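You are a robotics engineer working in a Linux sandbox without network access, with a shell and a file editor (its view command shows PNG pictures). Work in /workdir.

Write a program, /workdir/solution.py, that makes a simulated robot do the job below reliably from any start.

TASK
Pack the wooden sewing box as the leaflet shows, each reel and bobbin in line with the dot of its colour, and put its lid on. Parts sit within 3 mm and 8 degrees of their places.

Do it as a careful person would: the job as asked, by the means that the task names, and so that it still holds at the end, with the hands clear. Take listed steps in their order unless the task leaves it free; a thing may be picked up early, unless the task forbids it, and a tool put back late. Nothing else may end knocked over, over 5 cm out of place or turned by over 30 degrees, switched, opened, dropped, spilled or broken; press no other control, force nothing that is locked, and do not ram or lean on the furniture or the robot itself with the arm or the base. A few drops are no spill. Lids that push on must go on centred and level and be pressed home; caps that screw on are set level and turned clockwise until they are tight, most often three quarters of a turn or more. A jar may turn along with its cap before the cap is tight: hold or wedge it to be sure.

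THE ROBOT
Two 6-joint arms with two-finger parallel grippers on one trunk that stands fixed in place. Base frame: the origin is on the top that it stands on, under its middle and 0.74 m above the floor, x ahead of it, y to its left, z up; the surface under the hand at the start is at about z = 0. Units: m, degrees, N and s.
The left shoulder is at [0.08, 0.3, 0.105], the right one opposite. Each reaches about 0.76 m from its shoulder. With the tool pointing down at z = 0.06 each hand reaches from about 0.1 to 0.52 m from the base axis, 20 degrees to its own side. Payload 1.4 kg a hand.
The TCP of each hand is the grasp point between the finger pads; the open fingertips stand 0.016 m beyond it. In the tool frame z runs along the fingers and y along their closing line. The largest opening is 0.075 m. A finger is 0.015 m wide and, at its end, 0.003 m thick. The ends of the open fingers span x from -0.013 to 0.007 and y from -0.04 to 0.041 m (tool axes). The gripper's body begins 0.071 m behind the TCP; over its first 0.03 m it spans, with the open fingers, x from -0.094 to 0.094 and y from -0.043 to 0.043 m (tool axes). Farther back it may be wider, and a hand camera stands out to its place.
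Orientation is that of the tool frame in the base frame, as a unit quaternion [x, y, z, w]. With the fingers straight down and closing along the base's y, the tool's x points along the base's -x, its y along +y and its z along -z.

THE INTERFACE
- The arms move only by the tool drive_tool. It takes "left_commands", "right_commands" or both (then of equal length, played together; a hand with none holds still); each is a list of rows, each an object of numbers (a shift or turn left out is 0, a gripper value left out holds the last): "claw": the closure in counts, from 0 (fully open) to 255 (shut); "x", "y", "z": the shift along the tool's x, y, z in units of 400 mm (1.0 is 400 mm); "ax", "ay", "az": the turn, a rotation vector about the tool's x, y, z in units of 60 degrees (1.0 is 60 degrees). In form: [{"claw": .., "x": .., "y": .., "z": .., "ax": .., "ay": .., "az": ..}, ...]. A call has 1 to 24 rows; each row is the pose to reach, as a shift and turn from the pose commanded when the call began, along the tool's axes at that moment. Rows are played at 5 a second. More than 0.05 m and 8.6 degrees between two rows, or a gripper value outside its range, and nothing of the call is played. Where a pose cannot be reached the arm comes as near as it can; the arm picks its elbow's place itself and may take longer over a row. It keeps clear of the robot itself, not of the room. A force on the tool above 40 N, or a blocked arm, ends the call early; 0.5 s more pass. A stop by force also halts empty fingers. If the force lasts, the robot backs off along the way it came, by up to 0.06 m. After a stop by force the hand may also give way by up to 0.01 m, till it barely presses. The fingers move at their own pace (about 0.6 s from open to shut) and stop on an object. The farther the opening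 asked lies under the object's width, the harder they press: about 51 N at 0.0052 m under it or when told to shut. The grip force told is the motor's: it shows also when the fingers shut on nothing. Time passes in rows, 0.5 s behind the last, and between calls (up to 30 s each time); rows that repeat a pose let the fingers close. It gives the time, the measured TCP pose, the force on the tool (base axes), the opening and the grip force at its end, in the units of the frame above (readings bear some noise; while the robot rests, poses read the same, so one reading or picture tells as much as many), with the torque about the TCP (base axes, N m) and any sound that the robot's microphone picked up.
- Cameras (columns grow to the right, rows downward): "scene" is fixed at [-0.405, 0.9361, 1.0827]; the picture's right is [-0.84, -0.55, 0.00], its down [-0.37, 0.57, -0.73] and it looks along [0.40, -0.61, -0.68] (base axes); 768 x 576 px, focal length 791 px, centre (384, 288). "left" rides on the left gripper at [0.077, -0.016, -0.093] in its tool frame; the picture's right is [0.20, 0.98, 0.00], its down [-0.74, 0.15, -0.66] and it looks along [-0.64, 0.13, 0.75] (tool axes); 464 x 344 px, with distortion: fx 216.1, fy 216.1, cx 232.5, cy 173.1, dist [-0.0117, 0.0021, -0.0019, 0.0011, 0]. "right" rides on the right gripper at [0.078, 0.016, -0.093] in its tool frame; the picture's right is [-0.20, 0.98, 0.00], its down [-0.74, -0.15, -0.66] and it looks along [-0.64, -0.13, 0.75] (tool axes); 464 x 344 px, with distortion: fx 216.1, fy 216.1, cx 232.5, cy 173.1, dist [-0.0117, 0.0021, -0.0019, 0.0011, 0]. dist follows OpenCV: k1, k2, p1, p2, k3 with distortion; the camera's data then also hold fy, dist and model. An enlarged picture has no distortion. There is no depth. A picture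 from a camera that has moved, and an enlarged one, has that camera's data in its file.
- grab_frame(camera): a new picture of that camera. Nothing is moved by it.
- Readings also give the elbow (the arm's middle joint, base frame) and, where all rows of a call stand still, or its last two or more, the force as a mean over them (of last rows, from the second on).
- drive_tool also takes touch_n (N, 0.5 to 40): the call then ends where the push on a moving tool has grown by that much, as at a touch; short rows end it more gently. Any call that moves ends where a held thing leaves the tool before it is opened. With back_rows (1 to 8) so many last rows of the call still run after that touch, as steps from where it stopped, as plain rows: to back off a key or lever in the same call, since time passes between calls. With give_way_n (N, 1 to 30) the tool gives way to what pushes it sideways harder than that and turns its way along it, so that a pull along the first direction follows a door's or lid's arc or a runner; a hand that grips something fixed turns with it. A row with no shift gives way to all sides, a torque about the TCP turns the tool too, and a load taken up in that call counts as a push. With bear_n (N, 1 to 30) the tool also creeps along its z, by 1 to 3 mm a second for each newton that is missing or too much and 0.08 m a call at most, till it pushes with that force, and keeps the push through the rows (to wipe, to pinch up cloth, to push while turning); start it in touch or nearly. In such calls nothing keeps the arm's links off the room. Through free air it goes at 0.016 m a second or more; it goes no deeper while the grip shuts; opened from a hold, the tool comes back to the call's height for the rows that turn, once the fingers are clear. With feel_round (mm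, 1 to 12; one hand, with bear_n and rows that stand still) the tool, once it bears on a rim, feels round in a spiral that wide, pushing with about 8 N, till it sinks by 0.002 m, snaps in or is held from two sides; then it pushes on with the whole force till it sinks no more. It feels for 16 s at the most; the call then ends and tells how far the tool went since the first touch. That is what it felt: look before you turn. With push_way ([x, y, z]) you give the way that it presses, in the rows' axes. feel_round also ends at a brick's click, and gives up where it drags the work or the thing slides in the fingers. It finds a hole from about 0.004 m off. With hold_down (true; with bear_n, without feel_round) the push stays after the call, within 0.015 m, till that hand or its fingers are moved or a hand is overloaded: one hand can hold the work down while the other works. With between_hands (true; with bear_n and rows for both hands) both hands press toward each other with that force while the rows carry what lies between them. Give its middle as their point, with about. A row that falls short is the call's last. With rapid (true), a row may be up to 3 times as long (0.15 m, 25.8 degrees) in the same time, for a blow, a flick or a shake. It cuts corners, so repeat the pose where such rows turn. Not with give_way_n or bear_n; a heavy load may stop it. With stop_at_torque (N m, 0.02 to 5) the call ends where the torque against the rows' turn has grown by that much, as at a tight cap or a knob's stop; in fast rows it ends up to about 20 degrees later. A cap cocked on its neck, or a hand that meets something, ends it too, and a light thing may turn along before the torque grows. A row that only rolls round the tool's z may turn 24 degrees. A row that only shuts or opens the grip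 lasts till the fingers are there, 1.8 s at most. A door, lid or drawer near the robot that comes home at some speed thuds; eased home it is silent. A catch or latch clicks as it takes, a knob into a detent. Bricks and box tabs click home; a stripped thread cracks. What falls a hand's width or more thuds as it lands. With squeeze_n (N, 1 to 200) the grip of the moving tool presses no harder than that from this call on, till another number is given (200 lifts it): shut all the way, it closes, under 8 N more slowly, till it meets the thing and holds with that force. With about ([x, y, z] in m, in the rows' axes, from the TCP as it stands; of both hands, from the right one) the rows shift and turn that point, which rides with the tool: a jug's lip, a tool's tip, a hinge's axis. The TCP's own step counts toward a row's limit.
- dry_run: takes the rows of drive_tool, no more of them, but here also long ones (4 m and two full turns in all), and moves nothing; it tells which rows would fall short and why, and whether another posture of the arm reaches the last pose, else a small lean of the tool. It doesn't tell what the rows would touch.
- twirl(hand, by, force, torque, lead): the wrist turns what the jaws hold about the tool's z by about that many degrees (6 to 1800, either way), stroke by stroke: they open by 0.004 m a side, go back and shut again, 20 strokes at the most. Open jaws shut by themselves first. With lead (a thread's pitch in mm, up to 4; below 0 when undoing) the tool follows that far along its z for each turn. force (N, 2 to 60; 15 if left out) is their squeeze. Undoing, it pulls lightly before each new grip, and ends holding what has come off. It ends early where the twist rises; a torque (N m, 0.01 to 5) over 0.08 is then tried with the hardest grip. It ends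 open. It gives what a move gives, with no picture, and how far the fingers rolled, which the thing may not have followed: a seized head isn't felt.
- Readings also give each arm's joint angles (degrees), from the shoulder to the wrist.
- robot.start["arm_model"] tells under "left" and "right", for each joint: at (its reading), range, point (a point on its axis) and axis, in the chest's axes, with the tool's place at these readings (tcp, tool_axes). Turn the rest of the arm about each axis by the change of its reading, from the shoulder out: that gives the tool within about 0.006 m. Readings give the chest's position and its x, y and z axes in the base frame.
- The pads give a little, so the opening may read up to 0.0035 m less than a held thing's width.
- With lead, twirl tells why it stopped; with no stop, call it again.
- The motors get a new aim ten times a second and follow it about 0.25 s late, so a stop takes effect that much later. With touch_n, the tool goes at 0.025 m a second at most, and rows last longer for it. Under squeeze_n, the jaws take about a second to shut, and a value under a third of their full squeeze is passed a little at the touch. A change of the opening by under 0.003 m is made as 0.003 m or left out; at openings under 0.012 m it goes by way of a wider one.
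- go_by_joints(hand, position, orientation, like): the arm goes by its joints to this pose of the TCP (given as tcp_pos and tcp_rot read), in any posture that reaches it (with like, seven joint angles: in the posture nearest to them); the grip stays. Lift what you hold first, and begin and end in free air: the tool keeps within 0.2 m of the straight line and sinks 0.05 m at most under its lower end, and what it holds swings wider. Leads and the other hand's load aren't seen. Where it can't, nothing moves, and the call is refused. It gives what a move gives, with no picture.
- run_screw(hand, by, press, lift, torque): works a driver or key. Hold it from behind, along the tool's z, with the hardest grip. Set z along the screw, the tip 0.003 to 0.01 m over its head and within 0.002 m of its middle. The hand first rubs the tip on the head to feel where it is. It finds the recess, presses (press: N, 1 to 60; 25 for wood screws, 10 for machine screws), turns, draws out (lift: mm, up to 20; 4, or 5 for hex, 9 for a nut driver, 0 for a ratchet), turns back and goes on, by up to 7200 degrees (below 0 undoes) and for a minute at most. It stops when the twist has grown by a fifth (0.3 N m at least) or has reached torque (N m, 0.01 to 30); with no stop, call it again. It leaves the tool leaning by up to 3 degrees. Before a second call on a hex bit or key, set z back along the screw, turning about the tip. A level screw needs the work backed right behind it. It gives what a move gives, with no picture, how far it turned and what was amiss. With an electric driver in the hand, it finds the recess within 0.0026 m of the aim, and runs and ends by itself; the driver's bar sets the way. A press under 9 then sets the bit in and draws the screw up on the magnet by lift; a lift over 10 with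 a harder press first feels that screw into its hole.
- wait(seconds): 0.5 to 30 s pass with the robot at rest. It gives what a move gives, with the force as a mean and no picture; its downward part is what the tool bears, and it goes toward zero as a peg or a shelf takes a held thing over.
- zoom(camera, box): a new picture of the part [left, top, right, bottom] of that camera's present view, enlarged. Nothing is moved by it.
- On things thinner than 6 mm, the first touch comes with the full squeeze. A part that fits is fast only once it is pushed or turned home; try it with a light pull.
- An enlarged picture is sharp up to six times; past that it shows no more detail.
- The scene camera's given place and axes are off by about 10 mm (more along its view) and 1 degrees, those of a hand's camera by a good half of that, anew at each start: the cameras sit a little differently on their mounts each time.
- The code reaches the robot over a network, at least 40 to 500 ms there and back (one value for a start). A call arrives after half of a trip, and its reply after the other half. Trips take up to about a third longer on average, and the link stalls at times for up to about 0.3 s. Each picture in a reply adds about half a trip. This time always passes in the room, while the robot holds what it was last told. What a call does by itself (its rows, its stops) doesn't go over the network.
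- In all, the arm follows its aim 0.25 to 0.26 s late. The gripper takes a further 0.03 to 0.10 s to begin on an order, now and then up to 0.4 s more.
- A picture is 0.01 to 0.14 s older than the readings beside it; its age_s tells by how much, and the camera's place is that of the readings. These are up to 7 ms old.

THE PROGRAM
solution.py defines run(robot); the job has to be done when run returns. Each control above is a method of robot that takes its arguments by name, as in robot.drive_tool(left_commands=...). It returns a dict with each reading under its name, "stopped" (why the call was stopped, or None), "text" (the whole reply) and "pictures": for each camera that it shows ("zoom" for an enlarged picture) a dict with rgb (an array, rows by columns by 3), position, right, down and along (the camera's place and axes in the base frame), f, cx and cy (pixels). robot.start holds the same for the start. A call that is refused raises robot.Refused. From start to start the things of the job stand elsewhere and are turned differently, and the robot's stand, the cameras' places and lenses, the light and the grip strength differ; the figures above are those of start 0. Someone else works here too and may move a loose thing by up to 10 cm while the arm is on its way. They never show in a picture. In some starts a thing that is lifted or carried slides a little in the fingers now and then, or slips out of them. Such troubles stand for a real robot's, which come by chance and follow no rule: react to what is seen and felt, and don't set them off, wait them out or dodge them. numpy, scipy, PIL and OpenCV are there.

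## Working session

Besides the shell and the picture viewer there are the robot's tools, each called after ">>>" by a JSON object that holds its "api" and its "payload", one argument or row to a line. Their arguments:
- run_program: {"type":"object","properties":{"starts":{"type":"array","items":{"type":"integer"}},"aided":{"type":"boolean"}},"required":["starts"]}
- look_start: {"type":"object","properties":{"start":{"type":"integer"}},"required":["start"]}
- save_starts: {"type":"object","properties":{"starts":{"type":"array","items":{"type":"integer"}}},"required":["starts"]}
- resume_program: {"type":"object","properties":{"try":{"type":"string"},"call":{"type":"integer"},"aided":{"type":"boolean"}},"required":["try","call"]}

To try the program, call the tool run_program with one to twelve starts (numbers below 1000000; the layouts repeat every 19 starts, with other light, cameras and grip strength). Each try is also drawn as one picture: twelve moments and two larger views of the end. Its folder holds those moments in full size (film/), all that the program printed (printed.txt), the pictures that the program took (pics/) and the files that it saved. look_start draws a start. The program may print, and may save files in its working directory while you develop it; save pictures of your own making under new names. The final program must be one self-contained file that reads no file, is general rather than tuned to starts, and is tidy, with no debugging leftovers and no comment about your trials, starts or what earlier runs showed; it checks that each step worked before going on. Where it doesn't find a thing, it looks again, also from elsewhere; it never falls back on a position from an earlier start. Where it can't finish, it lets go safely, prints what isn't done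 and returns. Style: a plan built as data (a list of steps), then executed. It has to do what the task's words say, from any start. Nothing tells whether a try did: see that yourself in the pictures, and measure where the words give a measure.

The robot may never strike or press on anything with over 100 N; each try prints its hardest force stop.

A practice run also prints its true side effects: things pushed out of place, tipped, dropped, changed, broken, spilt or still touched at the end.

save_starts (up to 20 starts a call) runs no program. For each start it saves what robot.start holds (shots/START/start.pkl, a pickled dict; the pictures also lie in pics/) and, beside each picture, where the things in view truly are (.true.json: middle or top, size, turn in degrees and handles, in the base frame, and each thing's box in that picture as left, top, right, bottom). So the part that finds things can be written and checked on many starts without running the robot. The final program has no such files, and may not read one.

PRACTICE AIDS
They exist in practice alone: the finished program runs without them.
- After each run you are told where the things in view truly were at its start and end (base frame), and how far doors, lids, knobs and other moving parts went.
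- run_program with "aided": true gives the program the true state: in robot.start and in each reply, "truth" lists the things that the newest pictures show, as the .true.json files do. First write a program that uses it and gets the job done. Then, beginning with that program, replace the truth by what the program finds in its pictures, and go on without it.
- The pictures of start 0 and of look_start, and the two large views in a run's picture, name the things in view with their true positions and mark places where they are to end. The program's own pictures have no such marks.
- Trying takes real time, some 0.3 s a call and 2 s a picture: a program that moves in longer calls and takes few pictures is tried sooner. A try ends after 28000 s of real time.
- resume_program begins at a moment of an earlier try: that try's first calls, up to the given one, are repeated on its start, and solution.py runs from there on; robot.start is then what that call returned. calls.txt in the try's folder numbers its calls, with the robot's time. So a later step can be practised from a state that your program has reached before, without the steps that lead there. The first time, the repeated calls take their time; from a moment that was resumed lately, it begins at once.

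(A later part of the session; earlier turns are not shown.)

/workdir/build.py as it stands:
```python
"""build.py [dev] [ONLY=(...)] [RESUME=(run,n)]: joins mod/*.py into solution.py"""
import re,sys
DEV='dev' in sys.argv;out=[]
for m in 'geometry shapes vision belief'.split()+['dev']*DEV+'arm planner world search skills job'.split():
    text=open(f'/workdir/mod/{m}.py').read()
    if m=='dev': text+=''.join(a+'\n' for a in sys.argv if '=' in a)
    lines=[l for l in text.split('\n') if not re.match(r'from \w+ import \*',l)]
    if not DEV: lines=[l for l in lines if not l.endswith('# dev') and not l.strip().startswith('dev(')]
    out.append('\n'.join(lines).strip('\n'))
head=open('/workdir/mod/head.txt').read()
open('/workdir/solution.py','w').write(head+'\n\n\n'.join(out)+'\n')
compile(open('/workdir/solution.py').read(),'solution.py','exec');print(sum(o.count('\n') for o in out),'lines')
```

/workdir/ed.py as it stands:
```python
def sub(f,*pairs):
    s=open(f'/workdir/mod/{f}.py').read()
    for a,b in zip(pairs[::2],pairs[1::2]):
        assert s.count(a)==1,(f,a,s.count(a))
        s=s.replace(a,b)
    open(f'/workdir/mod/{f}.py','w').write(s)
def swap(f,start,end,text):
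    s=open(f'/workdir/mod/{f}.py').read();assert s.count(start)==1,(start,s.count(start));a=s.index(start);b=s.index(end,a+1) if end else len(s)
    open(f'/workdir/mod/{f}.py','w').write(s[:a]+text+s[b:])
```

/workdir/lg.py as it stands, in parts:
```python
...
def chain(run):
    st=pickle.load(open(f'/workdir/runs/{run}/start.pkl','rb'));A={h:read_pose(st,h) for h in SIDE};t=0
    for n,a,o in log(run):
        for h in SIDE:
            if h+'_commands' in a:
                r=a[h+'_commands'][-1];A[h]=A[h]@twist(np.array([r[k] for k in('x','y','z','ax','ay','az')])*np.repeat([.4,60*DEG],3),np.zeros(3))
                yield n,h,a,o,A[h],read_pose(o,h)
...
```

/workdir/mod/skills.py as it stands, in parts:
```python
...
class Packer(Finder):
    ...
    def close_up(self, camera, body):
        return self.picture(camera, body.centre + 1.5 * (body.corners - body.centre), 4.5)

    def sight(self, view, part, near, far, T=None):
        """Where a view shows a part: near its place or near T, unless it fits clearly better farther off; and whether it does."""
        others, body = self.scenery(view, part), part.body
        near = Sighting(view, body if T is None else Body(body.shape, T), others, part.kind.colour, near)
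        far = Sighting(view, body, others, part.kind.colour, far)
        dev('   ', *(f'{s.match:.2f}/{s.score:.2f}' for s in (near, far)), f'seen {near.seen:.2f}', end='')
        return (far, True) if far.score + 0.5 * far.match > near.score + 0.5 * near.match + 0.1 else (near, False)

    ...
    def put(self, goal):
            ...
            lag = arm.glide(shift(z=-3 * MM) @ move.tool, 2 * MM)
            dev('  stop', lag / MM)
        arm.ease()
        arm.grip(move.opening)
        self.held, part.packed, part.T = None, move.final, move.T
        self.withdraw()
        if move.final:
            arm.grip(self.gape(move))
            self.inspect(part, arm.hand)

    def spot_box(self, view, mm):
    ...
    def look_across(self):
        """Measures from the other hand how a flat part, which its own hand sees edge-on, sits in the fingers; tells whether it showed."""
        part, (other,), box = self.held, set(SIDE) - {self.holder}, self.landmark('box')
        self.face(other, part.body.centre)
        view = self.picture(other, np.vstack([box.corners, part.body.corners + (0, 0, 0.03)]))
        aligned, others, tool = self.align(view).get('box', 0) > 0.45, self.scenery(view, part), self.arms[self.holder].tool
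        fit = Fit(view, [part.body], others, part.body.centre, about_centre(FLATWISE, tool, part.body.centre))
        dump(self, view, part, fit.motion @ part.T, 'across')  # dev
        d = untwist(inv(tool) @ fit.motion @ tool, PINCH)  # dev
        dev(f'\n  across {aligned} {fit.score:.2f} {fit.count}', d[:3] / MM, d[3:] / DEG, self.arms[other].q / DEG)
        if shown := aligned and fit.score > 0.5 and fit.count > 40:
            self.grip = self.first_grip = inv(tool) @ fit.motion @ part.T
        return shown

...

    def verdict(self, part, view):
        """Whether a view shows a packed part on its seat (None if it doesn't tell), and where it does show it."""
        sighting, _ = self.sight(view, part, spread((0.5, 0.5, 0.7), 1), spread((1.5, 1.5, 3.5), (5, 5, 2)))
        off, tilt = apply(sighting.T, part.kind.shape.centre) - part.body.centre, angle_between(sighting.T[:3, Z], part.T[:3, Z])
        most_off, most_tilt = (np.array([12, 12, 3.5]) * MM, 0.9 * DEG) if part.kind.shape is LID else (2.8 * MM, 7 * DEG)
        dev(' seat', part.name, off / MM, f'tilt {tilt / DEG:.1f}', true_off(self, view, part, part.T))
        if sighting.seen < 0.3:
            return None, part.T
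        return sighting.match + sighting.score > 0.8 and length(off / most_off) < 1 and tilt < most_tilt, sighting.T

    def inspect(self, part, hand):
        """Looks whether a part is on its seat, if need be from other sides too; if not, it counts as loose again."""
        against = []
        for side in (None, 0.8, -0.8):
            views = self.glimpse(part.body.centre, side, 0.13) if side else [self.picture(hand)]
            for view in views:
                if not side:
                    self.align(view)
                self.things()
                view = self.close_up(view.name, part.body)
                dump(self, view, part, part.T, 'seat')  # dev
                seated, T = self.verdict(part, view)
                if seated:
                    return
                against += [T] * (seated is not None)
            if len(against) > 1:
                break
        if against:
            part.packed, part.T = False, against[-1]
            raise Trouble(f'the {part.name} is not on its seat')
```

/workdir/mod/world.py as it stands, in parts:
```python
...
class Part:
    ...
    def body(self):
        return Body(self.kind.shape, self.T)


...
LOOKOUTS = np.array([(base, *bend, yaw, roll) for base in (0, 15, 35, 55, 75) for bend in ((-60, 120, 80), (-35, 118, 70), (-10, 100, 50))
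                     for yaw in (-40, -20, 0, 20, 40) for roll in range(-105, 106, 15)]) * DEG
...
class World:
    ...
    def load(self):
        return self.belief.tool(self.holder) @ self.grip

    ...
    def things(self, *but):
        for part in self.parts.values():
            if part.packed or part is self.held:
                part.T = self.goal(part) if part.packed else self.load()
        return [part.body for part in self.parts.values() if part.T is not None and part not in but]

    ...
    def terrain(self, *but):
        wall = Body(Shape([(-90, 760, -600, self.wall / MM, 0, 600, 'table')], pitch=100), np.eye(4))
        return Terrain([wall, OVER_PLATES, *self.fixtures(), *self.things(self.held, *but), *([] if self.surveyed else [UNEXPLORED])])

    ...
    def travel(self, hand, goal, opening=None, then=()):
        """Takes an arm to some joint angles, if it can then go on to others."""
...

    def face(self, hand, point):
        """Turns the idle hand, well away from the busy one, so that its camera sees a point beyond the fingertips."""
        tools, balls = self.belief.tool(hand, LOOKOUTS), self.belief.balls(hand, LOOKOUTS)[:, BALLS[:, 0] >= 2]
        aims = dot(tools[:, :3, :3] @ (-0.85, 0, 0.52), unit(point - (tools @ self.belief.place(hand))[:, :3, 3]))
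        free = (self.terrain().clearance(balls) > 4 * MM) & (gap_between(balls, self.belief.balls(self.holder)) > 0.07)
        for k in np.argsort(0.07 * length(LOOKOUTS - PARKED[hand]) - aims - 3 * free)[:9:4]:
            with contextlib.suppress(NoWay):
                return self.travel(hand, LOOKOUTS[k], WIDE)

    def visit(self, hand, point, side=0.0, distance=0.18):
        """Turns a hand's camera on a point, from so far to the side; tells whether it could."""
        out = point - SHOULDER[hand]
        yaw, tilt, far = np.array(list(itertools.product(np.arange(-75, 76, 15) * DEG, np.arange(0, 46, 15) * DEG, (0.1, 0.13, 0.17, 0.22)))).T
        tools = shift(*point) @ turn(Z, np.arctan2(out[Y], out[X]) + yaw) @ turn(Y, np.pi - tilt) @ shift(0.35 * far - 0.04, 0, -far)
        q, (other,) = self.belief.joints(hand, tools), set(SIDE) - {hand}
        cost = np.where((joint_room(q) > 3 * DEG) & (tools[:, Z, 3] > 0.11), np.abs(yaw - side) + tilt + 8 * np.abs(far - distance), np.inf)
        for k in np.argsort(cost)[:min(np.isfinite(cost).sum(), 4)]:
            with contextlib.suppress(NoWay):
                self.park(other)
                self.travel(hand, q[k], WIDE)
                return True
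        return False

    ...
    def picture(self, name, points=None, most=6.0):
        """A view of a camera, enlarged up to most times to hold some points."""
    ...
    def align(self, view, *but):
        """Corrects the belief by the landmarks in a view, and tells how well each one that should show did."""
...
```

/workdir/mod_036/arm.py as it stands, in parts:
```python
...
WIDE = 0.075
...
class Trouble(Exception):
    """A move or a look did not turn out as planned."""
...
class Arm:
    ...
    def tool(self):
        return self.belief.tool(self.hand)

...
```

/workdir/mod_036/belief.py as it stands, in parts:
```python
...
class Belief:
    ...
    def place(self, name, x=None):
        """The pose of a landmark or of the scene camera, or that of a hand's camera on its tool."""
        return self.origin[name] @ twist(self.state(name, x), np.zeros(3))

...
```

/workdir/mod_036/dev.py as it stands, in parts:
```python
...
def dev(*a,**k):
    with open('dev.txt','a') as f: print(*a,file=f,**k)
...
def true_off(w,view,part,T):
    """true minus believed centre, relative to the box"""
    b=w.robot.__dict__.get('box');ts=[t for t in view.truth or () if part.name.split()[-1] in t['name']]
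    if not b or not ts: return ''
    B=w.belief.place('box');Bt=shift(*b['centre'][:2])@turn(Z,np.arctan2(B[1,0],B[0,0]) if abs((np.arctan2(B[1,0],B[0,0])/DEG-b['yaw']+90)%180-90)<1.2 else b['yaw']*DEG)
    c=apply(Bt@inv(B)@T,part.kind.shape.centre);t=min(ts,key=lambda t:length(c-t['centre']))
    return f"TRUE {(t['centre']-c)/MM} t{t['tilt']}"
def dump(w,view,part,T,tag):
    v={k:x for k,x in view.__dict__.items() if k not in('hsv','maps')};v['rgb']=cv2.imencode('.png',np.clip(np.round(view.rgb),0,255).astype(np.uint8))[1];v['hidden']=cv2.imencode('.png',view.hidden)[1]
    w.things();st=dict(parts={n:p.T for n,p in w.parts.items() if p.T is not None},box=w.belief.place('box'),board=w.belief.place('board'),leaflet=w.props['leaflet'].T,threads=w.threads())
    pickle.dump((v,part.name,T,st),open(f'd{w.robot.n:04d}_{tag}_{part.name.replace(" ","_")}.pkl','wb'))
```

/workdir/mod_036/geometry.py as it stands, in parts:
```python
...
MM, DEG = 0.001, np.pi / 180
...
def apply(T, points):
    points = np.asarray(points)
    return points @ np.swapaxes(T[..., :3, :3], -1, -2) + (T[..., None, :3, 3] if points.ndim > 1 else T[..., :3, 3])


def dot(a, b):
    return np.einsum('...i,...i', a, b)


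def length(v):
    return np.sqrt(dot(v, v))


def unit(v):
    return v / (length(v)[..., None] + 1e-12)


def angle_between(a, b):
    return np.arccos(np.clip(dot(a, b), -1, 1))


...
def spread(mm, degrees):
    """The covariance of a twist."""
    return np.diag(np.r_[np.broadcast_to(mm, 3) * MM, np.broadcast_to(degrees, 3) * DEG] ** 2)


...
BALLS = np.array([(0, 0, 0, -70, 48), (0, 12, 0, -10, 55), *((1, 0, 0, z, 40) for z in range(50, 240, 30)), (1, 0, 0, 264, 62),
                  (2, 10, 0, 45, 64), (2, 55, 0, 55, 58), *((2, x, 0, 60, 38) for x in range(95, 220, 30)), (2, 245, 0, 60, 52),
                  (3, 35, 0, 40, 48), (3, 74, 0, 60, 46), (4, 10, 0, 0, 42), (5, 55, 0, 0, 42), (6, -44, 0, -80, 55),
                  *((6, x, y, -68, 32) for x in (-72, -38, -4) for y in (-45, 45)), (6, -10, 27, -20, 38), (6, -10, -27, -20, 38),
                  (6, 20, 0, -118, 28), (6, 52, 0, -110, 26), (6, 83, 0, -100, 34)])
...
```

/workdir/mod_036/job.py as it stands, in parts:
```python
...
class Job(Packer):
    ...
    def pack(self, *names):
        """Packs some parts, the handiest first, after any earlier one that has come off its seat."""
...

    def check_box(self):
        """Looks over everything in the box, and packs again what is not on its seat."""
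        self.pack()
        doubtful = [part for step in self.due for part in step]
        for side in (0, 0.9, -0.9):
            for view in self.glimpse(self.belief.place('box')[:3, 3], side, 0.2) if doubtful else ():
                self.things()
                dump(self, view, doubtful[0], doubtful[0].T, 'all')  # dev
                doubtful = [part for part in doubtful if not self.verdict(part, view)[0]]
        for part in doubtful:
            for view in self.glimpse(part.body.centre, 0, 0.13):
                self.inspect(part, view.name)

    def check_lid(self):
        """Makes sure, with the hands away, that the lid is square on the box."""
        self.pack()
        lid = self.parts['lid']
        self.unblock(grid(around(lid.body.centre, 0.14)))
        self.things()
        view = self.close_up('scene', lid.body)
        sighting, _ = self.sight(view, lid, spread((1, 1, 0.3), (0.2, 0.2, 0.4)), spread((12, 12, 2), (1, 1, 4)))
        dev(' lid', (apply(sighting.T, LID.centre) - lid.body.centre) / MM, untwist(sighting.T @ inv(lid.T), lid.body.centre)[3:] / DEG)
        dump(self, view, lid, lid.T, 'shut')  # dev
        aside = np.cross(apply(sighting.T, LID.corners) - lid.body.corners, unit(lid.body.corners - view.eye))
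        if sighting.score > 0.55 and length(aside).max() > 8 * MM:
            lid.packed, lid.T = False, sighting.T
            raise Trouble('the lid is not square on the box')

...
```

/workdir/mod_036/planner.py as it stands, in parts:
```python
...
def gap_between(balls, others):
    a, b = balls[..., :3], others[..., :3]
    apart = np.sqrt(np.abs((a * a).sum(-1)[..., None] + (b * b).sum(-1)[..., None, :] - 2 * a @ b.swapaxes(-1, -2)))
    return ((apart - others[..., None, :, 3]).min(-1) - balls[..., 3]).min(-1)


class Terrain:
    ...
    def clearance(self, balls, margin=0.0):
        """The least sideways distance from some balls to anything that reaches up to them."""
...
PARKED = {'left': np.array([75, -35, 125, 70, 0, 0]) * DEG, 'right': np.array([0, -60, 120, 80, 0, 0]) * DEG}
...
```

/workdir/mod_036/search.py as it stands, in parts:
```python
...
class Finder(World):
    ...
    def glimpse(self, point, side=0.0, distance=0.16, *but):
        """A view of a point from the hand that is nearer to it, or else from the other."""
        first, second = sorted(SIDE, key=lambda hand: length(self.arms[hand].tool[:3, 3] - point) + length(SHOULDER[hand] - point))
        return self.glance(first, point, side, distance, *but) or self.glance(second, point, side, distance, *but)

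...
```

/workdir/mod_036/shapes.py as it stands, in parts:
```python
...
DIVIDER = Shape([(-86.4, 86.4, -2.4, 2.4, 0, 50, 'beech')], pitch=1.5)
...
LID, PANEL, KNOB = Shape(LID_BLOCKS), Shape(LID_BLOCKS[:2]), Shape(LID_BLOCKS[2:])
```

```bash
cd /workdir && export OMP_NUM_THREADS=1 && python - <<'E'
from ed import *
swap('world','    def face(self, hand, point):','    def visit(','''    def face(self, hand, point, normal):
        """Turns the idle hand, well away from the busy one, so that its camera sees a point of a face beyond the fingertips."""
        tools, balls = self.belief.tool(hand, LOOKOUTS), self.belief.balls(hand, LOOKOUTS)[:, BALLS[:, 0] >= 2]
        rays = unit(point - (tools @ self.belief.place(hand))[:, :3, 3])
        free = (self.terrain().clearance(balls) > 4 * MM) & (gap_between(balls, self.belief.balls(self.holder)) > 0.07)
        merit = dot(tools[:, :3, :3] @ (-0.85, 0, 0.52), rays) + 0.5 * np.minimum(np.abs(rays @ normal), 0.7) + 3 * free
        for k in np.argsort(0.07 * length(LOOKOUTS - PARKED[hand]) - merit)[:9:4]:
            with contextlib.suppress(NoWay):
                return self.travel(hand, LOOKOUTS[k], WIDE)

''')
sub('skills','self.face(other, part.body.centre)','self.face(other, apply(self.load(), DIVIDER.centre), self.load()[:3, Y])')
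swap('skills','    def inspect(self, part, hand):',None,'''    def inspect(self, part, views=()):
        """Looks whether a part is on its seat, from one side after another until most views agree; if not, it counts as loose again."""
        votes, more = 0, (view for side in (0.8, -0.8, 0.3, -0.3) for view in self.glimpse(part.body.centre, side, 0.13))
        for view in itertools.chain(views, more):
            vote, T = self.verdict(part, view.name)
            votes += vote
            if vote < 0:
                shown = T
            if votes > 0 or votes < -1:
                break
        if votes < 0:
            part.packed, part.T = False, shown
            raise Trouble(f'the {part.name} is not on its seat')
''')
swap('skills','    def verdict(self, part, view):','    def inspect(','''    def verdict(self, part, camera):
        """Whether a camera shows a packed part on its seat (1), off it (-1) or too little of it (0), and where it does show it."""
        self.things()
        view = self.close_up(camera, part.body)
        dump(self, view, part, part.T, 'seat')  # dev
        sighting, _ = self.sight(view, part, spread((0.5, 0.5, 0.7), 1), spread((1.5, 1.5, 3.5), (5, 5, 2)))
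        off, tilt = apply(sighting.T, part.kind.shape.centre) - part.body.centre, angle_between(sighting.T[:3, Z], part.T[:3, Z])
        most_off, most_tilt = (np.array([12, 12, 3.5]) * MM, 0.9 * DEG) if part.kind.shape is LID else (2.8 * MM, 7 * DEG)
        dev(' seat', part.name, off / MM, f'tilt {tilt / DEG:.1f}', true_off(self, view, part, part.T))
        seated = sighting.match + sighting.score > 0.8 and length(off / most_off) < 1 and tilt < most_tilt
        return (sighting.seen > 0.3) * (1 if seated else -1), sighting.T

''')
sub('skills','''            self.inspect(part, arm.hand)
''','''            view = self.picture(arm.hand)
            self.align(view)
            self.inspect(part, [view])
''')
swap('job','    def check_box(self):','    def check_lid(','''    def check_box(self):
        """Looks over everything in the box from two sides, and packs again what is not on its seat."""
        self.pack()
        votes = {part: [] for step in self.due for part in step}
        for side in (0.5, -0.5):
            for view in self.glimpse(self.belief.place('box')[:3, 3] + (0, 0, 0.03), side, 0.17):
                for part in votes:
                    votes[part].append(self.verdict(part, view.name)[0])
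        for part in votes:
            if -1 in votes[part] or 1 not in votes[part]:
                self.inspect(part)

''')
E
python build.py dev "RESUME=('036_start2017',614)"; grep -n "class Sighting" -A42 mod/vision.py
```

```text
2368 lines
255:class Sighting:
256-    """Where a view shows a body near a guessed pose: by its edges and, if they are in doubt, by its colours first."""
257-
258-    def __init__(self, view, body, others, colour, cov):
259-        self.quality, T = -1.0, body.T
260-        for attempt in range(3):
261-            start = Body(body.shape, Patch(view, body, others, colour).search(cov)[0] if attempt == 1 else T)
262-            fit = Fit(view, [start], others, start.centre, cov * (1, 0.5, 0.25)[attempt])
263-            found = Body(body.shape, fit.motion @ start.T)
264-            patch = Patch(view, found, others, colour)
265-            match = patch.score(np.zeros((1, 6)))[0]
266-            quality = (match + fit.score) / 2 * min(1, 0.4 + 1.2 * patch.seen)
267-            if attempt == 0 or fit.score + 0.3 * match > self.score + 0.3 * self.match + 0.02:
268-                self.T = T = found.T
269-                self.cov, self.score, self.match, self.seen, self.quality = fit.cov, fit.score, match, patch.seen, quality
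270-            if self.score > 0.8:
271-                break
272-
273-
274-def blobs(view, colour, radius, height, area, known, wooden, most):
275-    """Places where a patch of a colour, about so wide and so high, is not explained by the known bodies.
276-    Off the wooden bodies, white only tells by its shadows and its bore."""
277-    image = view.likeness(colour).copy()
278-    if colour == 'white':
279-        fine, value = max(0.8, 0.8 * MM * view.pixels_per_metre(np.r_[np.mean(area, 1), 0])), np.log(view.hsv[2] + 0.1)
280-        detail = np.abs(cv2.GaussianBlur(value, (0, 0), fine) - cv2.GaussianBlur(value, (0, 0), 2.5 * fine))
281-        image = np.where(view.covered(wooden, -2), image, np.clip(detail / 0.04 - 0.2, 0, 1) * ~view.covered([*wooden, *known], 3 * fine))
282-    image[view.covered(known, 1)] = 0
283-    step = 1.5 * MM
284-    image, shown, points = view.rectified(image, area, height, step)
285-    image = cv2.GaussianBlur(image * shown, (0, 0), 0.6 * radius / step) - cv2.GaussianBlur(image * shown, (0, 0), 1.6 * radius / step)
286-    peaks = (image > 0.08) & shown & (image >= cv2.dilate(image, np.ones((int(1.5 * radius / step) * 2 + 1,) * 2)))
287-    return points[peaks][np.argsort(-image[peaks])[:most]]
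288-
289-
290-def rectangles(view, half, height, area, most):
291-    """The likeliest poses of a wooden rectangle with these half sides that lies level at this height."""
292-    step = 2.5 * MM
293-    blur = max(0.5, 0.4 * step * view.pixels_per_metre(np.r_[np.mean(area, 1), 0]))
294-    image, shown, points = view.rectified(cv2.GaussianBlur(np.dstack([view.rgb, view.likeness('lid')]), (0, 0), blur), area, height, step)
295-    wood = cv2.dilate(image[..., 3], np.ones((3, 3))) * cv2.erode(shown.astype(np.uint8), np.ones((3, 3)))
296-    gradient = np.stack([cv2.Sobel(np.log(image[..., :3] + 20), -1, *order) / 8 for order in ((0, 1), (1, 0))], -1)
297-    gradient = np.take_along_axis(gradient, length(gradient).argmax(2)[..., None, None], 2)[:, :, 0]
```

>>> {"api": "resume_program", "payload": {
  "try": "036_start2017",
  "call": 614,
  "aided": true
}}

```text
start 2017: the program ran to its end; ended at 1480 s after 264 calls; force stops 0; side effects: none; picture: runs/038_start2017/film.png
truly, at the start (base frame, m): wooden sewing box middle [0.392, 0.233, 0.034], turned -89.0 degrees; cotton reel middle [0.522, -0.092, 0.022], turned 2.0 degrees; plastic bobbin middle [0.3, -0.195, 0.006], turned 71.0 degrees; cotton reel middle [0.349, -0.156, 0.028], turned -169.0 degrees; plastic bobbin middle [0.323, 0.024, 0.012], turned 91.0 degrees; cotton reel middle [0.435, 0.028, 0.028], turned -90.0 degrees; plastic bobbin middle [0.081, -0.132, 0.006], turned -105.0 degrees; cotton reel middle [0.435, -0.034, 0.028], turned -90.0 degrees; plastic bobbin middle [0.187, 0.032, 0.006], turned -115.0 degrees; cotton reel middle [0.39, -0.094, 0.028], turned 174.0 degrees; plastic bobbin middle [0.338, -0.044, 0.012], turned -122.0 degrees; pink tape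 measure middle [0.124, -0.021, 0.009], turned -153.0 degrees; green pincushion middle [0.315, -0.096, 0.026], turned -90.0 degrees; brass thimble middle [0.418, 0.066, 0.011], turned -17.0 degrees; purple needle tube middle [0.451, -0.096, 0.032], turned 14.0 degrees; blue marking chalk middle [0.375, 0.028, 0.026], turned -90.0 degrees
truly, at the end (base frame, m): wooden sewing box middle [0.393, 0.233, 0.034], turned -89.0 degrees; sewing box lid middle [0.393, 0.233, 0.08], turned -89.0 degrees; parts board middle [0.318, 0.557, 0.005], turned -95.0 degrees; parts board middle [0.365, -0.065, 0.01], turned -90.0 degrees
check the packed box: the red bobbin is not on its seat
The sewing box is packed and its lid is on.
```

```bash
cd /workdir && grep -v DRY runs/038_start2017/dev.txt | cut -c1-190 | head -190
```

```text
divider 614 0 0
    0.32/0.29 0.63/0.91 seen 0.90 study [11.7 -2.9  4.6] tilt 1.3 TRUE [-15.3   3.1  -2.9] t0
  take right cost 8.2 room 58.0 above 2.9
    0.42/0.53 0.43/0.95 seen 1.00 study [-12.1   2.1  -1.3] tilt 1.1 TRUE [-2.7  0.7  1.3] t0
  take right cost 5.3 room 69.5 above -1.3
    0.30/0.95 0.29/0.95 seen 1.00 study [-0.3  0.2 -1.2] tilt 0.6 TRUE [-2.1  0.4  1.2] t0
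  take right cost 5.3 room 71.0 above -1.2
  down [-0.5  0.4 -0.9] [-0.   0.1 -0.3  0.4  0.1 -0. ]
  grip 4.2 5.0 [ 0.9 -0.4  1.4]
    0.30/0.84 0.28/0.85 seen 0.82 load [ 0.3 -0.3  2. ] [-0.1 -0.6  0.4] TRUE [-2.   0.7  2.6] t1
  put cost 4.5 room 46.1 False [190.  80.   0.]
    0.35/0.85 0.35/0.86 seen 0.81 load [ 0.3 -0.   0.2] [ 0.5  0.1 -0.1] TRUE [-2.4  1.6 -0.4] t1
  stop 2.945952370461739
divider 652 1156 74
    0.72/0.87 0.74/0.82 seen 0.86 study [-0.3  0.3 -0.5] tilt 0.6 TRUE [-2.7  2.1  0.5] t0
  take left cost 0.2 room 67.7 above -0.5
  down [0.8 0.6 0. ] [ 0.1 -0.4 -0.  -0.  -0.3  0.1]
  grip 4.2 5.0 [ 0.1 -0.3  0.6]
    0.70/0.99 0.71/0.99 seen 0.74 load [0.1 0.4 1.3] [ 0.1 -0.4 -0.3] TRUE [-3.2  1.6  1.9] t0
  put cost 0.1 room 12.7 True [390.8 171.5   8.6]
    box 0.82
  across True 0.76 115 [ 1.2  0.  -2.2] [-0.   0.8 -0. ] [ 35.2  -9.8  99.5  50.6 -19.8 -75.1]
    0.47/0.96 0.47/0.96 seen 0.68 load [ 0.  -0.5  0.1] [-0.1 -0.   0.1] 
    box 0.83
  across True 0.81 112 [0.2 0.  0.4] [-0.  -0.4 -0. ] [ 35.2  -9.8  99.5  50.7 -19.8 -75.1]
    0.42/1.00 0.42/1.00 seen 0.68 load [0.  0.  0.1] [-0. -0.  0.] 
  hover [0. 0. 0.] [ 0.   0.6 -0.1] 3.7
  hover [0. 0. 0.] [-0.3 -0.4 -0. ] 5.8
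  in 41.1 lag 3.9 [0.5 0.2 0.1] 45.6 [ 1.7 -0.2  3.3]
  rub 7 [1.2 1.7 0.1] -0.1 46.3 [ 0.5 -2.2  2.5]
  rub -7 [-0.9 -2.4 -0.2] 2.5 42.8 [-1.2  1.1 -0.3]
  rub 11 [ 0.9  1.6 -0.1] 2.5 43.3 [ 0.6 -1.4  0.3]
  rub -11 [-0.3 -3.  -0.3] 2.5 43.5 [-1.2  2.5  0.1]
  rub 0 [ 0.1 -0.  -0.1] 2.6 43.5 [ 0.8 -0.6  0.6]
  in 38.5 lag 2.2 [ 1.  -0.6  0. ] 41.5 [-1.6  0.3 -0.3]
  in 29.5 lag -0.5 [0.3 0.  0. ] 29.2 [-3.   0.5 -0.8]
  in 20.5 lag 0.1 [-0.1  0.1  0. ] 20.8 [ 0.2  0.8 -0.8]
  in 11.5 lag -0.1 [-0.1  0.  -0. ] 11.5 [ 0.5  0.5 -0.2]
  in 2.5 lag 0.7 [ 1.   0.8 -0. ] 3.4 [-1.9  0.7 -0.6]
  in -2.0 lag 0.8 [ 0.9  0.6 -0.1] -0.9 [ 0.8 -0.8  0.3]
    0.35/1.00 0.35/1.00 seen 0.74 seat divider [-0.1  0.4 -0.1] tilt 0.3 
    0.75/0.64 0.75/0.65 seen 1.00 seat white reel [-0.3 -0.7  0.9] tilt 0.4 TRUE [ 1.7 -0.2 -0.6] t0
    0.58/0.70 0.61/0.74 seen 1.00 seat black reel [-0.2 -0.2  0.8] tilt 0.3 TRUE [ 0.8 -0.2 -0.6] t0
    0.84/0.75 0.85/0.75 seen 1.00 seat red reel [-0.5  0.2  0.9] tilt 0.3 TRUE [ 0.9  0.8 -0.6] t0
    0.83/0.73 0.82/0.73 seen 1.00 seat blue reel [-0.7  0.4  0.9] tilt 0.3 TRUE [-0.1  0.7 -0.6] t0
    0.59/0.70 0.63/0.71 seen 1.00 seat yellow reel [-1.1 -0.3  0.9] tilt 0.3 TRUE [-1.  -0.3 -0.6] t0
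    0.57/0.76 0.57/0.76 seen 0.99 seat white bobbin [-0.1  0.1  0.6] tilt 1.2 TRUE [0.7 0.4 0.1] t1
    0.74/0.78 0.72/0.82 seen 0.98 seat black bobbin [ 0.1  0.2 -0.1] tilt 0.4 TRUE [0.8 0.4 0.1] t1
    0.77/0.41 0.95/0.76 seen 1.00 seat red bobbin [0.2 1.3 4.9] tilt 12.0 TRUE [-0.2  1.4  5.1] t13
    0.90/0.77 0.89/0.77 seen 0.98 seat blue bobbin [-0.1  0.2  0.4] tilt 0.3 TRUE [-0.1  1.4  0.1] t1
    0.82/0.89 0.82/0.95 seen 0.97 seat yellow bobbin [0.1 0.6 0.1] tilt 0.3 TRUE [-0.   1.4  0.1] t1
    0.79/0.94 0.79/0.94 seen 0.99 seat tape measure [-0.1  0.   0. ] tilt 0.1 TRUE [-0.1  0.1 -0.6] t0
    0.89/0.83 0.83/0.88 seen 0.92 seat pincushion [1.  0.3 0.3] tilt 0.7 TRUE [-0.5  0.7 -0.9] t0
    0.93/0.74 0.93/0.72 seen 0.88 seat thimble [0.2 0.1 0.5] tilt 0.3 TRUE [-0.5  0.8 -0.6] t0
    0.68/0.90 0.66/0.92 seen 0.17 seat chalk [-0.6  0.4 -0.4] tilt 1.5 TRUE [-1.5  1.5 -0.5] t0
    0.74/0.82 0.72/0.86 seen 0.88 seat needle tube [-0.1  0.3  0.8] tilt 0.4 TRUE [-0.5  0.6 -0.6] t0
    0.46/1.00 0.43/1.00 seen 0.81 seat divider [-0.   0.2 -0.1] tilt 0.3 
    0.76/0.68 0.76/0.68 seen 1.00 seat white reel [-0.3 -0.3  1.1] tilt 0.2 TRUE [ 1.7 -0.2 -0.6] t0
    0.82/0.72 0.82/0.76 seen 1.00 seat black reel [-0.1  0.1  0.9] tilt 0.1 TRUE [ 0.8 -0.2 -0.6] t0
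    0.88/0.78 0.93/0.75 seen 1.00 seat red reel [-0.3  0.6  0.8] tilt 0.1 TRUE [ 0.9  0.8 -0.6] t0
    0.83/0.77 0.80/0.79 seen 1.00 seat blue reel [-0.4  0.7  0.7] tilt 0.2 TRUE [-0.1  0.8 -0.6] t0
    0.75/0.74 0.75/0.73 seen 1.00 seat yellow reel [-0.8  0.   0.6] tilt 0.1 TRUE [-1.  -0.2 -0.6] t0
    0.99/1.00 0.99/1.00 seen 0.18 seat white bobbin [ 0.2 -0.1  0.2] tilt 0.4 TRUE [0.6 0.4 0.1] t1
    0.91/0.70 0.89/0.81 seen 0.98 seat black bobbin [-0.2 -0.3  1.1] tilt 2.3 TRUE [0.7 0.4 0.1] t1
    0.82/0.39 0.93/0.97 seen 0.99 seat red bobbin [0.  0.5 5.6] tilt 12.6 TRUE [-0.2  1.4  5.1] t13
    0.95/0.74 0.96/0.93 seen 0.98 seat blue bobbin [ 0.1 -0.3 -0. ] tilt 0.6 TRUE [-0.1  1.4  0.1] t1
    0.65/0.82 0.64/0.72 seen 0.99 seat yellow bobbin [-0.   0.1  0.3] tilt 0.8 TRUE [-0.   1.4  0.1] t1
    0.87/0.92 0.87/0.92 seen 1.00 seat tape measure [ 0. -0.  0.] tilt 0.0 TRUE [-0.2  0.1 -0.6] t0
    0.80/0.86 0.80/0.86 seen 0.60 seat pincushion [0.7 0.2 0.4] tilt 0.0 TRUE [-0.4  0.7 -0.9] t0
    0.89/0.76 0.85/0.75 seen 0.97 seat thimble [0.3 0.3 0.3] tilt 0.3 TRUE [-0.5  0.8 -0.6] t0
    0.59/0.82 0.59/0.82 seen 0.61 seat chalk [-0.3  0.1 -0.7] tilt 1.4 TRUE [-1.5  1.5 -0.5] t0
    0.84/0.85 0.84/0.84 seen 0.78 seat needle tube [0.1 0.6 0.5] tilt 0.4 TRUE [-0.5  0.6 -0.6] t0
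    0.67/0.99 0.67/0.99 seen 0.75 seat divider [-0.   0.1 -0.1] tilt 0.9 
    0.86/0.28 0.93/0.75 seen 1.00 seat red bobbin [0.1 0.9 5.2] tilt 11.9 TRUE [-0.2  1.4  5.1] t13
    0.81/0.39 0.95/0.95 seen 0.99 seat red bobbin [-0.1  0.2  5.8] tilt 12.4 TRUE [-0.2  1.4  5.1] t13
TROUBLE the red bobbin is not on its seat 758
  landmark 0.84
red bobbin 761 1315 271
    0.97/0.92 0.97/0.93 seen 1.00 study [ 0.9 -0.2  0.1] tilt 13.0 TRUE [-0.1  0.9 -0.7] t13
  take left cost 1.1 room 6.3 above 0.0
  down [ 0.9  0.2 -0.1] [ 0.1  0.1 -0.2  0.  -0.2  0.2]
  grip 18.7 20.0 [ 0.6 -1.   0.5]
    0.89/0.81 0.89/0.82 seen 0.98 load [0.7 0.  1.1] [0.1 0.1 0. ] TRUE [ 1.7  0.4 -0.2] t13
  put cost 0.4 room 5.3 True [334.8 268.1  32.1]
    box 0.89    0.87/0.69 0.86/0.69 seen 0.97 load [ 0.4 -0.1 -0.4] [0.3 0.8 0.1] TRUE [-0.1  0.6 -0.6] t0
    box 0.91    0.90/0.78 0.90/0.78 seen 0.98 load [-0.  0.  0.] [-0.  -0.1 -0. ] TRUE [0.2 1.1 0.2] t0
  hover [0. 0. 0.] [-1.2 -0.8 -0.2] 0.5
  hover [0. 0. 0.] [-0.4 -0.  -0.2] 3.2
  in 4.2 lag 3.7 [-0.5  0.6 -0.3] 7.9 [-0.1 -1.6  1.4]
  pressed 12 [ 1.  -0.4 -3.4] [-2.5  1.1 12.1]
  after 0.5
    0.93/0.87 0.93/0.84 seen 0.98 seat red bobbin [0.5 0.1 0.4] tilt 0.3 TRUE [0.8 1.4 0.1] t1
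    0.75/0.64 0.75/0.63 seen 1.00 seat white reel [-0.4 -0.8  1. ] tilt 0.5 TRUE [ 1.5 -0.1 -0.6] t0
    0.60/0.71 0.58/0.75 seen 1.00 seat black reel [-0.2 -0.3  0.8] tilt 0.4 TRUE [ 0.7 -0.1 -0.6] t0
    0.84/0.75 0.82/0.77 seen 1.00 seat red reel [-0.5  0.1  0.9] tilt 0.4 TRUE [ 0.8  0.8 -0.6] t0
    0.80/0.73 0.83/0.77 seen 1.00 seat blue reel [ 0.6  0.6 -0.1] tilt 1.2 TRUE [-0.1  0.8 -0.6] t0
    0.62/0.70 0.62/0.70 seen 1.00 seat yellow reel [-1.1 -0.5  0.8] tilt 0.3 TRUE [-0.9 -0.2 -0.6] t0
    0.59/0.80 0.59/0.79 seen 1.00 seat white bobbin [-0.2 -0.1  0.7] tilt 1.2 TRUE [0.5 0.3 0.1] t1
    0.74/0.83 0.77/0.82 seen 0.98 seat black bobbin [ 0.2  0.2 -0.2] tilt 0.7 TRUE [0.6 0.3 0.1] t1
    0.93/0.80 0.95/0.93 seen 0.98 seat red bobbin [ 0.5  0.4 -0.1] tilt 0.5 TRUE [0.8 1.3 0.1] t1
    0.92/0.87 0.92/0.86 seen 0.98 seat blue bobbin [ 0.2  0.2 -0.2] tilt 0.4 TRUE [-0.1  1.3  0.1] t1
    0.86/0.89 0.86/0.87 seen 0.97 seat yellow bobbin [ 0.1  0.5 -0. ] tilt 0.4 TRUE [0.  1.3 0.1] t1
    0.85/0.94 0.85/0.94 seen 0.99 seat tape measure [-0.1 -0.1 -0. ] tilt 0.1 TRUE [-0.2  0.1 -0.6] t0
    0.82/0.84 0.82/0.88 seen 0.91 seat pincushion [1.  0.2 0. ] tilt 0.7 TRUE [-0.3  0.8 -0.9] t0
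    0.92/0.74 0.92/0.75 seen 0.88 seat thimble [ 0.  -0.1  0.3] tilt 0.3 TRUE [-0.3  0.8 -0.6] t0
    0.67/0.85 0.68/0.89 seen 0.17 seat chalk [-0.7  0.3 -0.5] tilt 1.4 TRUE [-1.4  1.4 -0.5] t0
    0.77/0.81 0.71/0.81 seen 0.87 seat needle tube [-0.1  0.2  0.6] tilt 0.4 TRUE [-0.3  0.6 -0.6] t0
    0.47/1.00 0.39/0.95 seen 0.81 seat divider [-0.1  0.1 -0.1] tilt 0.2 
    0.78/0.65 0.83/0.63 seen 1.00 seat white reel [-0.4 -0.4  1.1] tilt 0.3 TRUE [ 1.5 -0.1 -0.6] t0
    0.82/0.70 0.82/0.74 seen 1.00 seat black reel [-0.3  0.   0.9] tilt 0.2 TRUE [ 0.6 -0.1 -0.6] t0
    0.89/0.76 0.91/0.81 seen 1.00 seat red reel [-0.5  0.4  0.8] tilt 0.2 TRUE [ 0.8  0.9 -0.6] t0
    0.82/0.78 0.82/0.77 seen 1.00 seat blue reel [-0.5  0.7  0.7] tilt 0.2 TRUE [-0.1  0.9 -0.6] t0
    0.75/0.71 0.74/0.69 seen 1.00 seat yellow reel [-0.9 -0.1  0.7] tilt 0.2 TRUE [-0.9 -0.2 -0.6] t0
    0.62/0.00 0.62/0.00 seen 0.07 seat white bobbin [0. 0. 0.] tilt 0.0 TRUE [0.5 0.3 0.1] t1
    0.96/0.75 0.94/0.86 seen 0.90 seat black bobbin [-0.2 -0.3  0.8] tilt 2.4 TRUE [0.6 0.3 0.1] t1
    0.94/0.86 0.96/0.89 seen 0.98 seat red bobbin [ 0.5 -0.1  0.1] tilt 0.8 TRUE [0.8 1.3 0.1] t1
    0.95/0.72 0.95/0.93 seen 0.98 seat blue bobbin [ 0.  -0.4 -0.2] tilt 0.7 TRUE [-0.1  1.3  0.1] t1
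    0.73/0.83 0.73/0.77 seen 0.99 seat yellow bobbin [-0.3  0.3  0.6] tilt 0.9 TRUE [0.1 1.3 0.1] t1
    0.88/0.92 0.88/0.92 seen 1.00 seat tape measure [-0.1 -0.2 -0. ] tilt 0.0 TRUE [-0.2  0.1 -0.6] t0
    0.80/0.84 0.81/0.87 seen 0.60 seat pincushion [0.5 0.  0.4] tilt 0.2 TRUE [-0.3  0.8 -0.9] t0
    0.90/0.75 0.90/0.75 seen 0.98 seat thimble [0.2 0.1 0.3] tilt 0.4 TRUE [-0.3  0.8 -0.6] t0
    0.53/0.84 0.54/0.84 seen 0.62 seat chalk [-0.5  0.1 -0.7] tilt 1.4 TRUE [-1.3  1.4 -0.5] t0
    0.82/0.84 0.83/0.86 seen 0.77 seat needle tube [-0.   0.4  0.4] tilt 0.4 TRUE [-0.3  0.6 -0.6] t0
    0.69/0.98 0.69/0.99 seen 0.75 seat divider [-0.1  0.1 -0.1] tilt 0.9 
lid 838 1396 377
    0.81/0.88 0.81/0.89 seen 0.41 study [-1.6  3.7  0.7] tilt 0.4 TRUE [ 2.3 -1.6 -0.7] t0
  take left cost 0.3 room 99.5 above 0.7
  down [-0.1  0.5  0.3] [-0.1  0.2 -0.4  0.1 -0.2  0.1]
  grip 17.7 18.0 [0.7 0.  1. ]
    0.93/0.74 0.93/0.76 seen 0.42 load [-0.8  0.3  0.3] [-0.4  0.  -0.1] TRUE [ 2.  -0.9 -1.9] t0
  put cost 0.2 room 98.0 True [391.1 235.7  62. ]
    0.88/0.77 0.88/0.77 seen 0.42 load [ 0.8 -0.1 -0.2] [ 0.  -0.  -0.1] TRUE [ 0.2 -0.2  0.8] t1
    0.84/0.80 0.84/0.80 seen 0.42 load [ 0.8 -0.1 -0.2] [ 0.1 -0.  -0.1] TRUE [-0.1  0.4  0.6] t0
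  hover [0. 0. 0.] [ 1.4 -0.2 -0.1] 2.5
  dip [4.3 3.8 0.1] 4.9 [ 2.9 -1.   0.2]
  levelled [-0.  -2.1 -0.1] -1.8 -1.1 [-2.2  1.3 -2.6]
  in -2.0 lag 0.5 [ 1.1 -1.2 -0. ] -0.9 [-2.   0.  -2.6]
  pressed 12 [ 0.  -1.7 -4.4] [-3.1  2.   7.6]
  after -1.1
  pressed 19 [-0.4 -1.4 -5.6] [ 0.   1.5 16. ]
  after -1.4
    0.80/0.83 0.80/0.84 seen 0.48 seat lid [-0.3 -0.3 -1.1] tilt 0.1 TRUE [ 0. -0. -0.] t0
    0.75/0.75 0.73/0.81 seen 1.00 lid [ 0.7 -0.9 -0.2] [-0.1  0.6  0.2]
END [] 878 1480.0 481
```

```bash
cd /workdir && rm -rf mod_038 && cp -r mod mod_038 && python build.py dev && grep -n "^RESUME\|RESUME=" solution.py | head; df -h /workdir | tail -1; du -sh runs
```

```text
2367 lines
791:T0=time.time();RESUME=None
/dev/vda        252G  4.1G   78G   5% /
2.4G	runs
```

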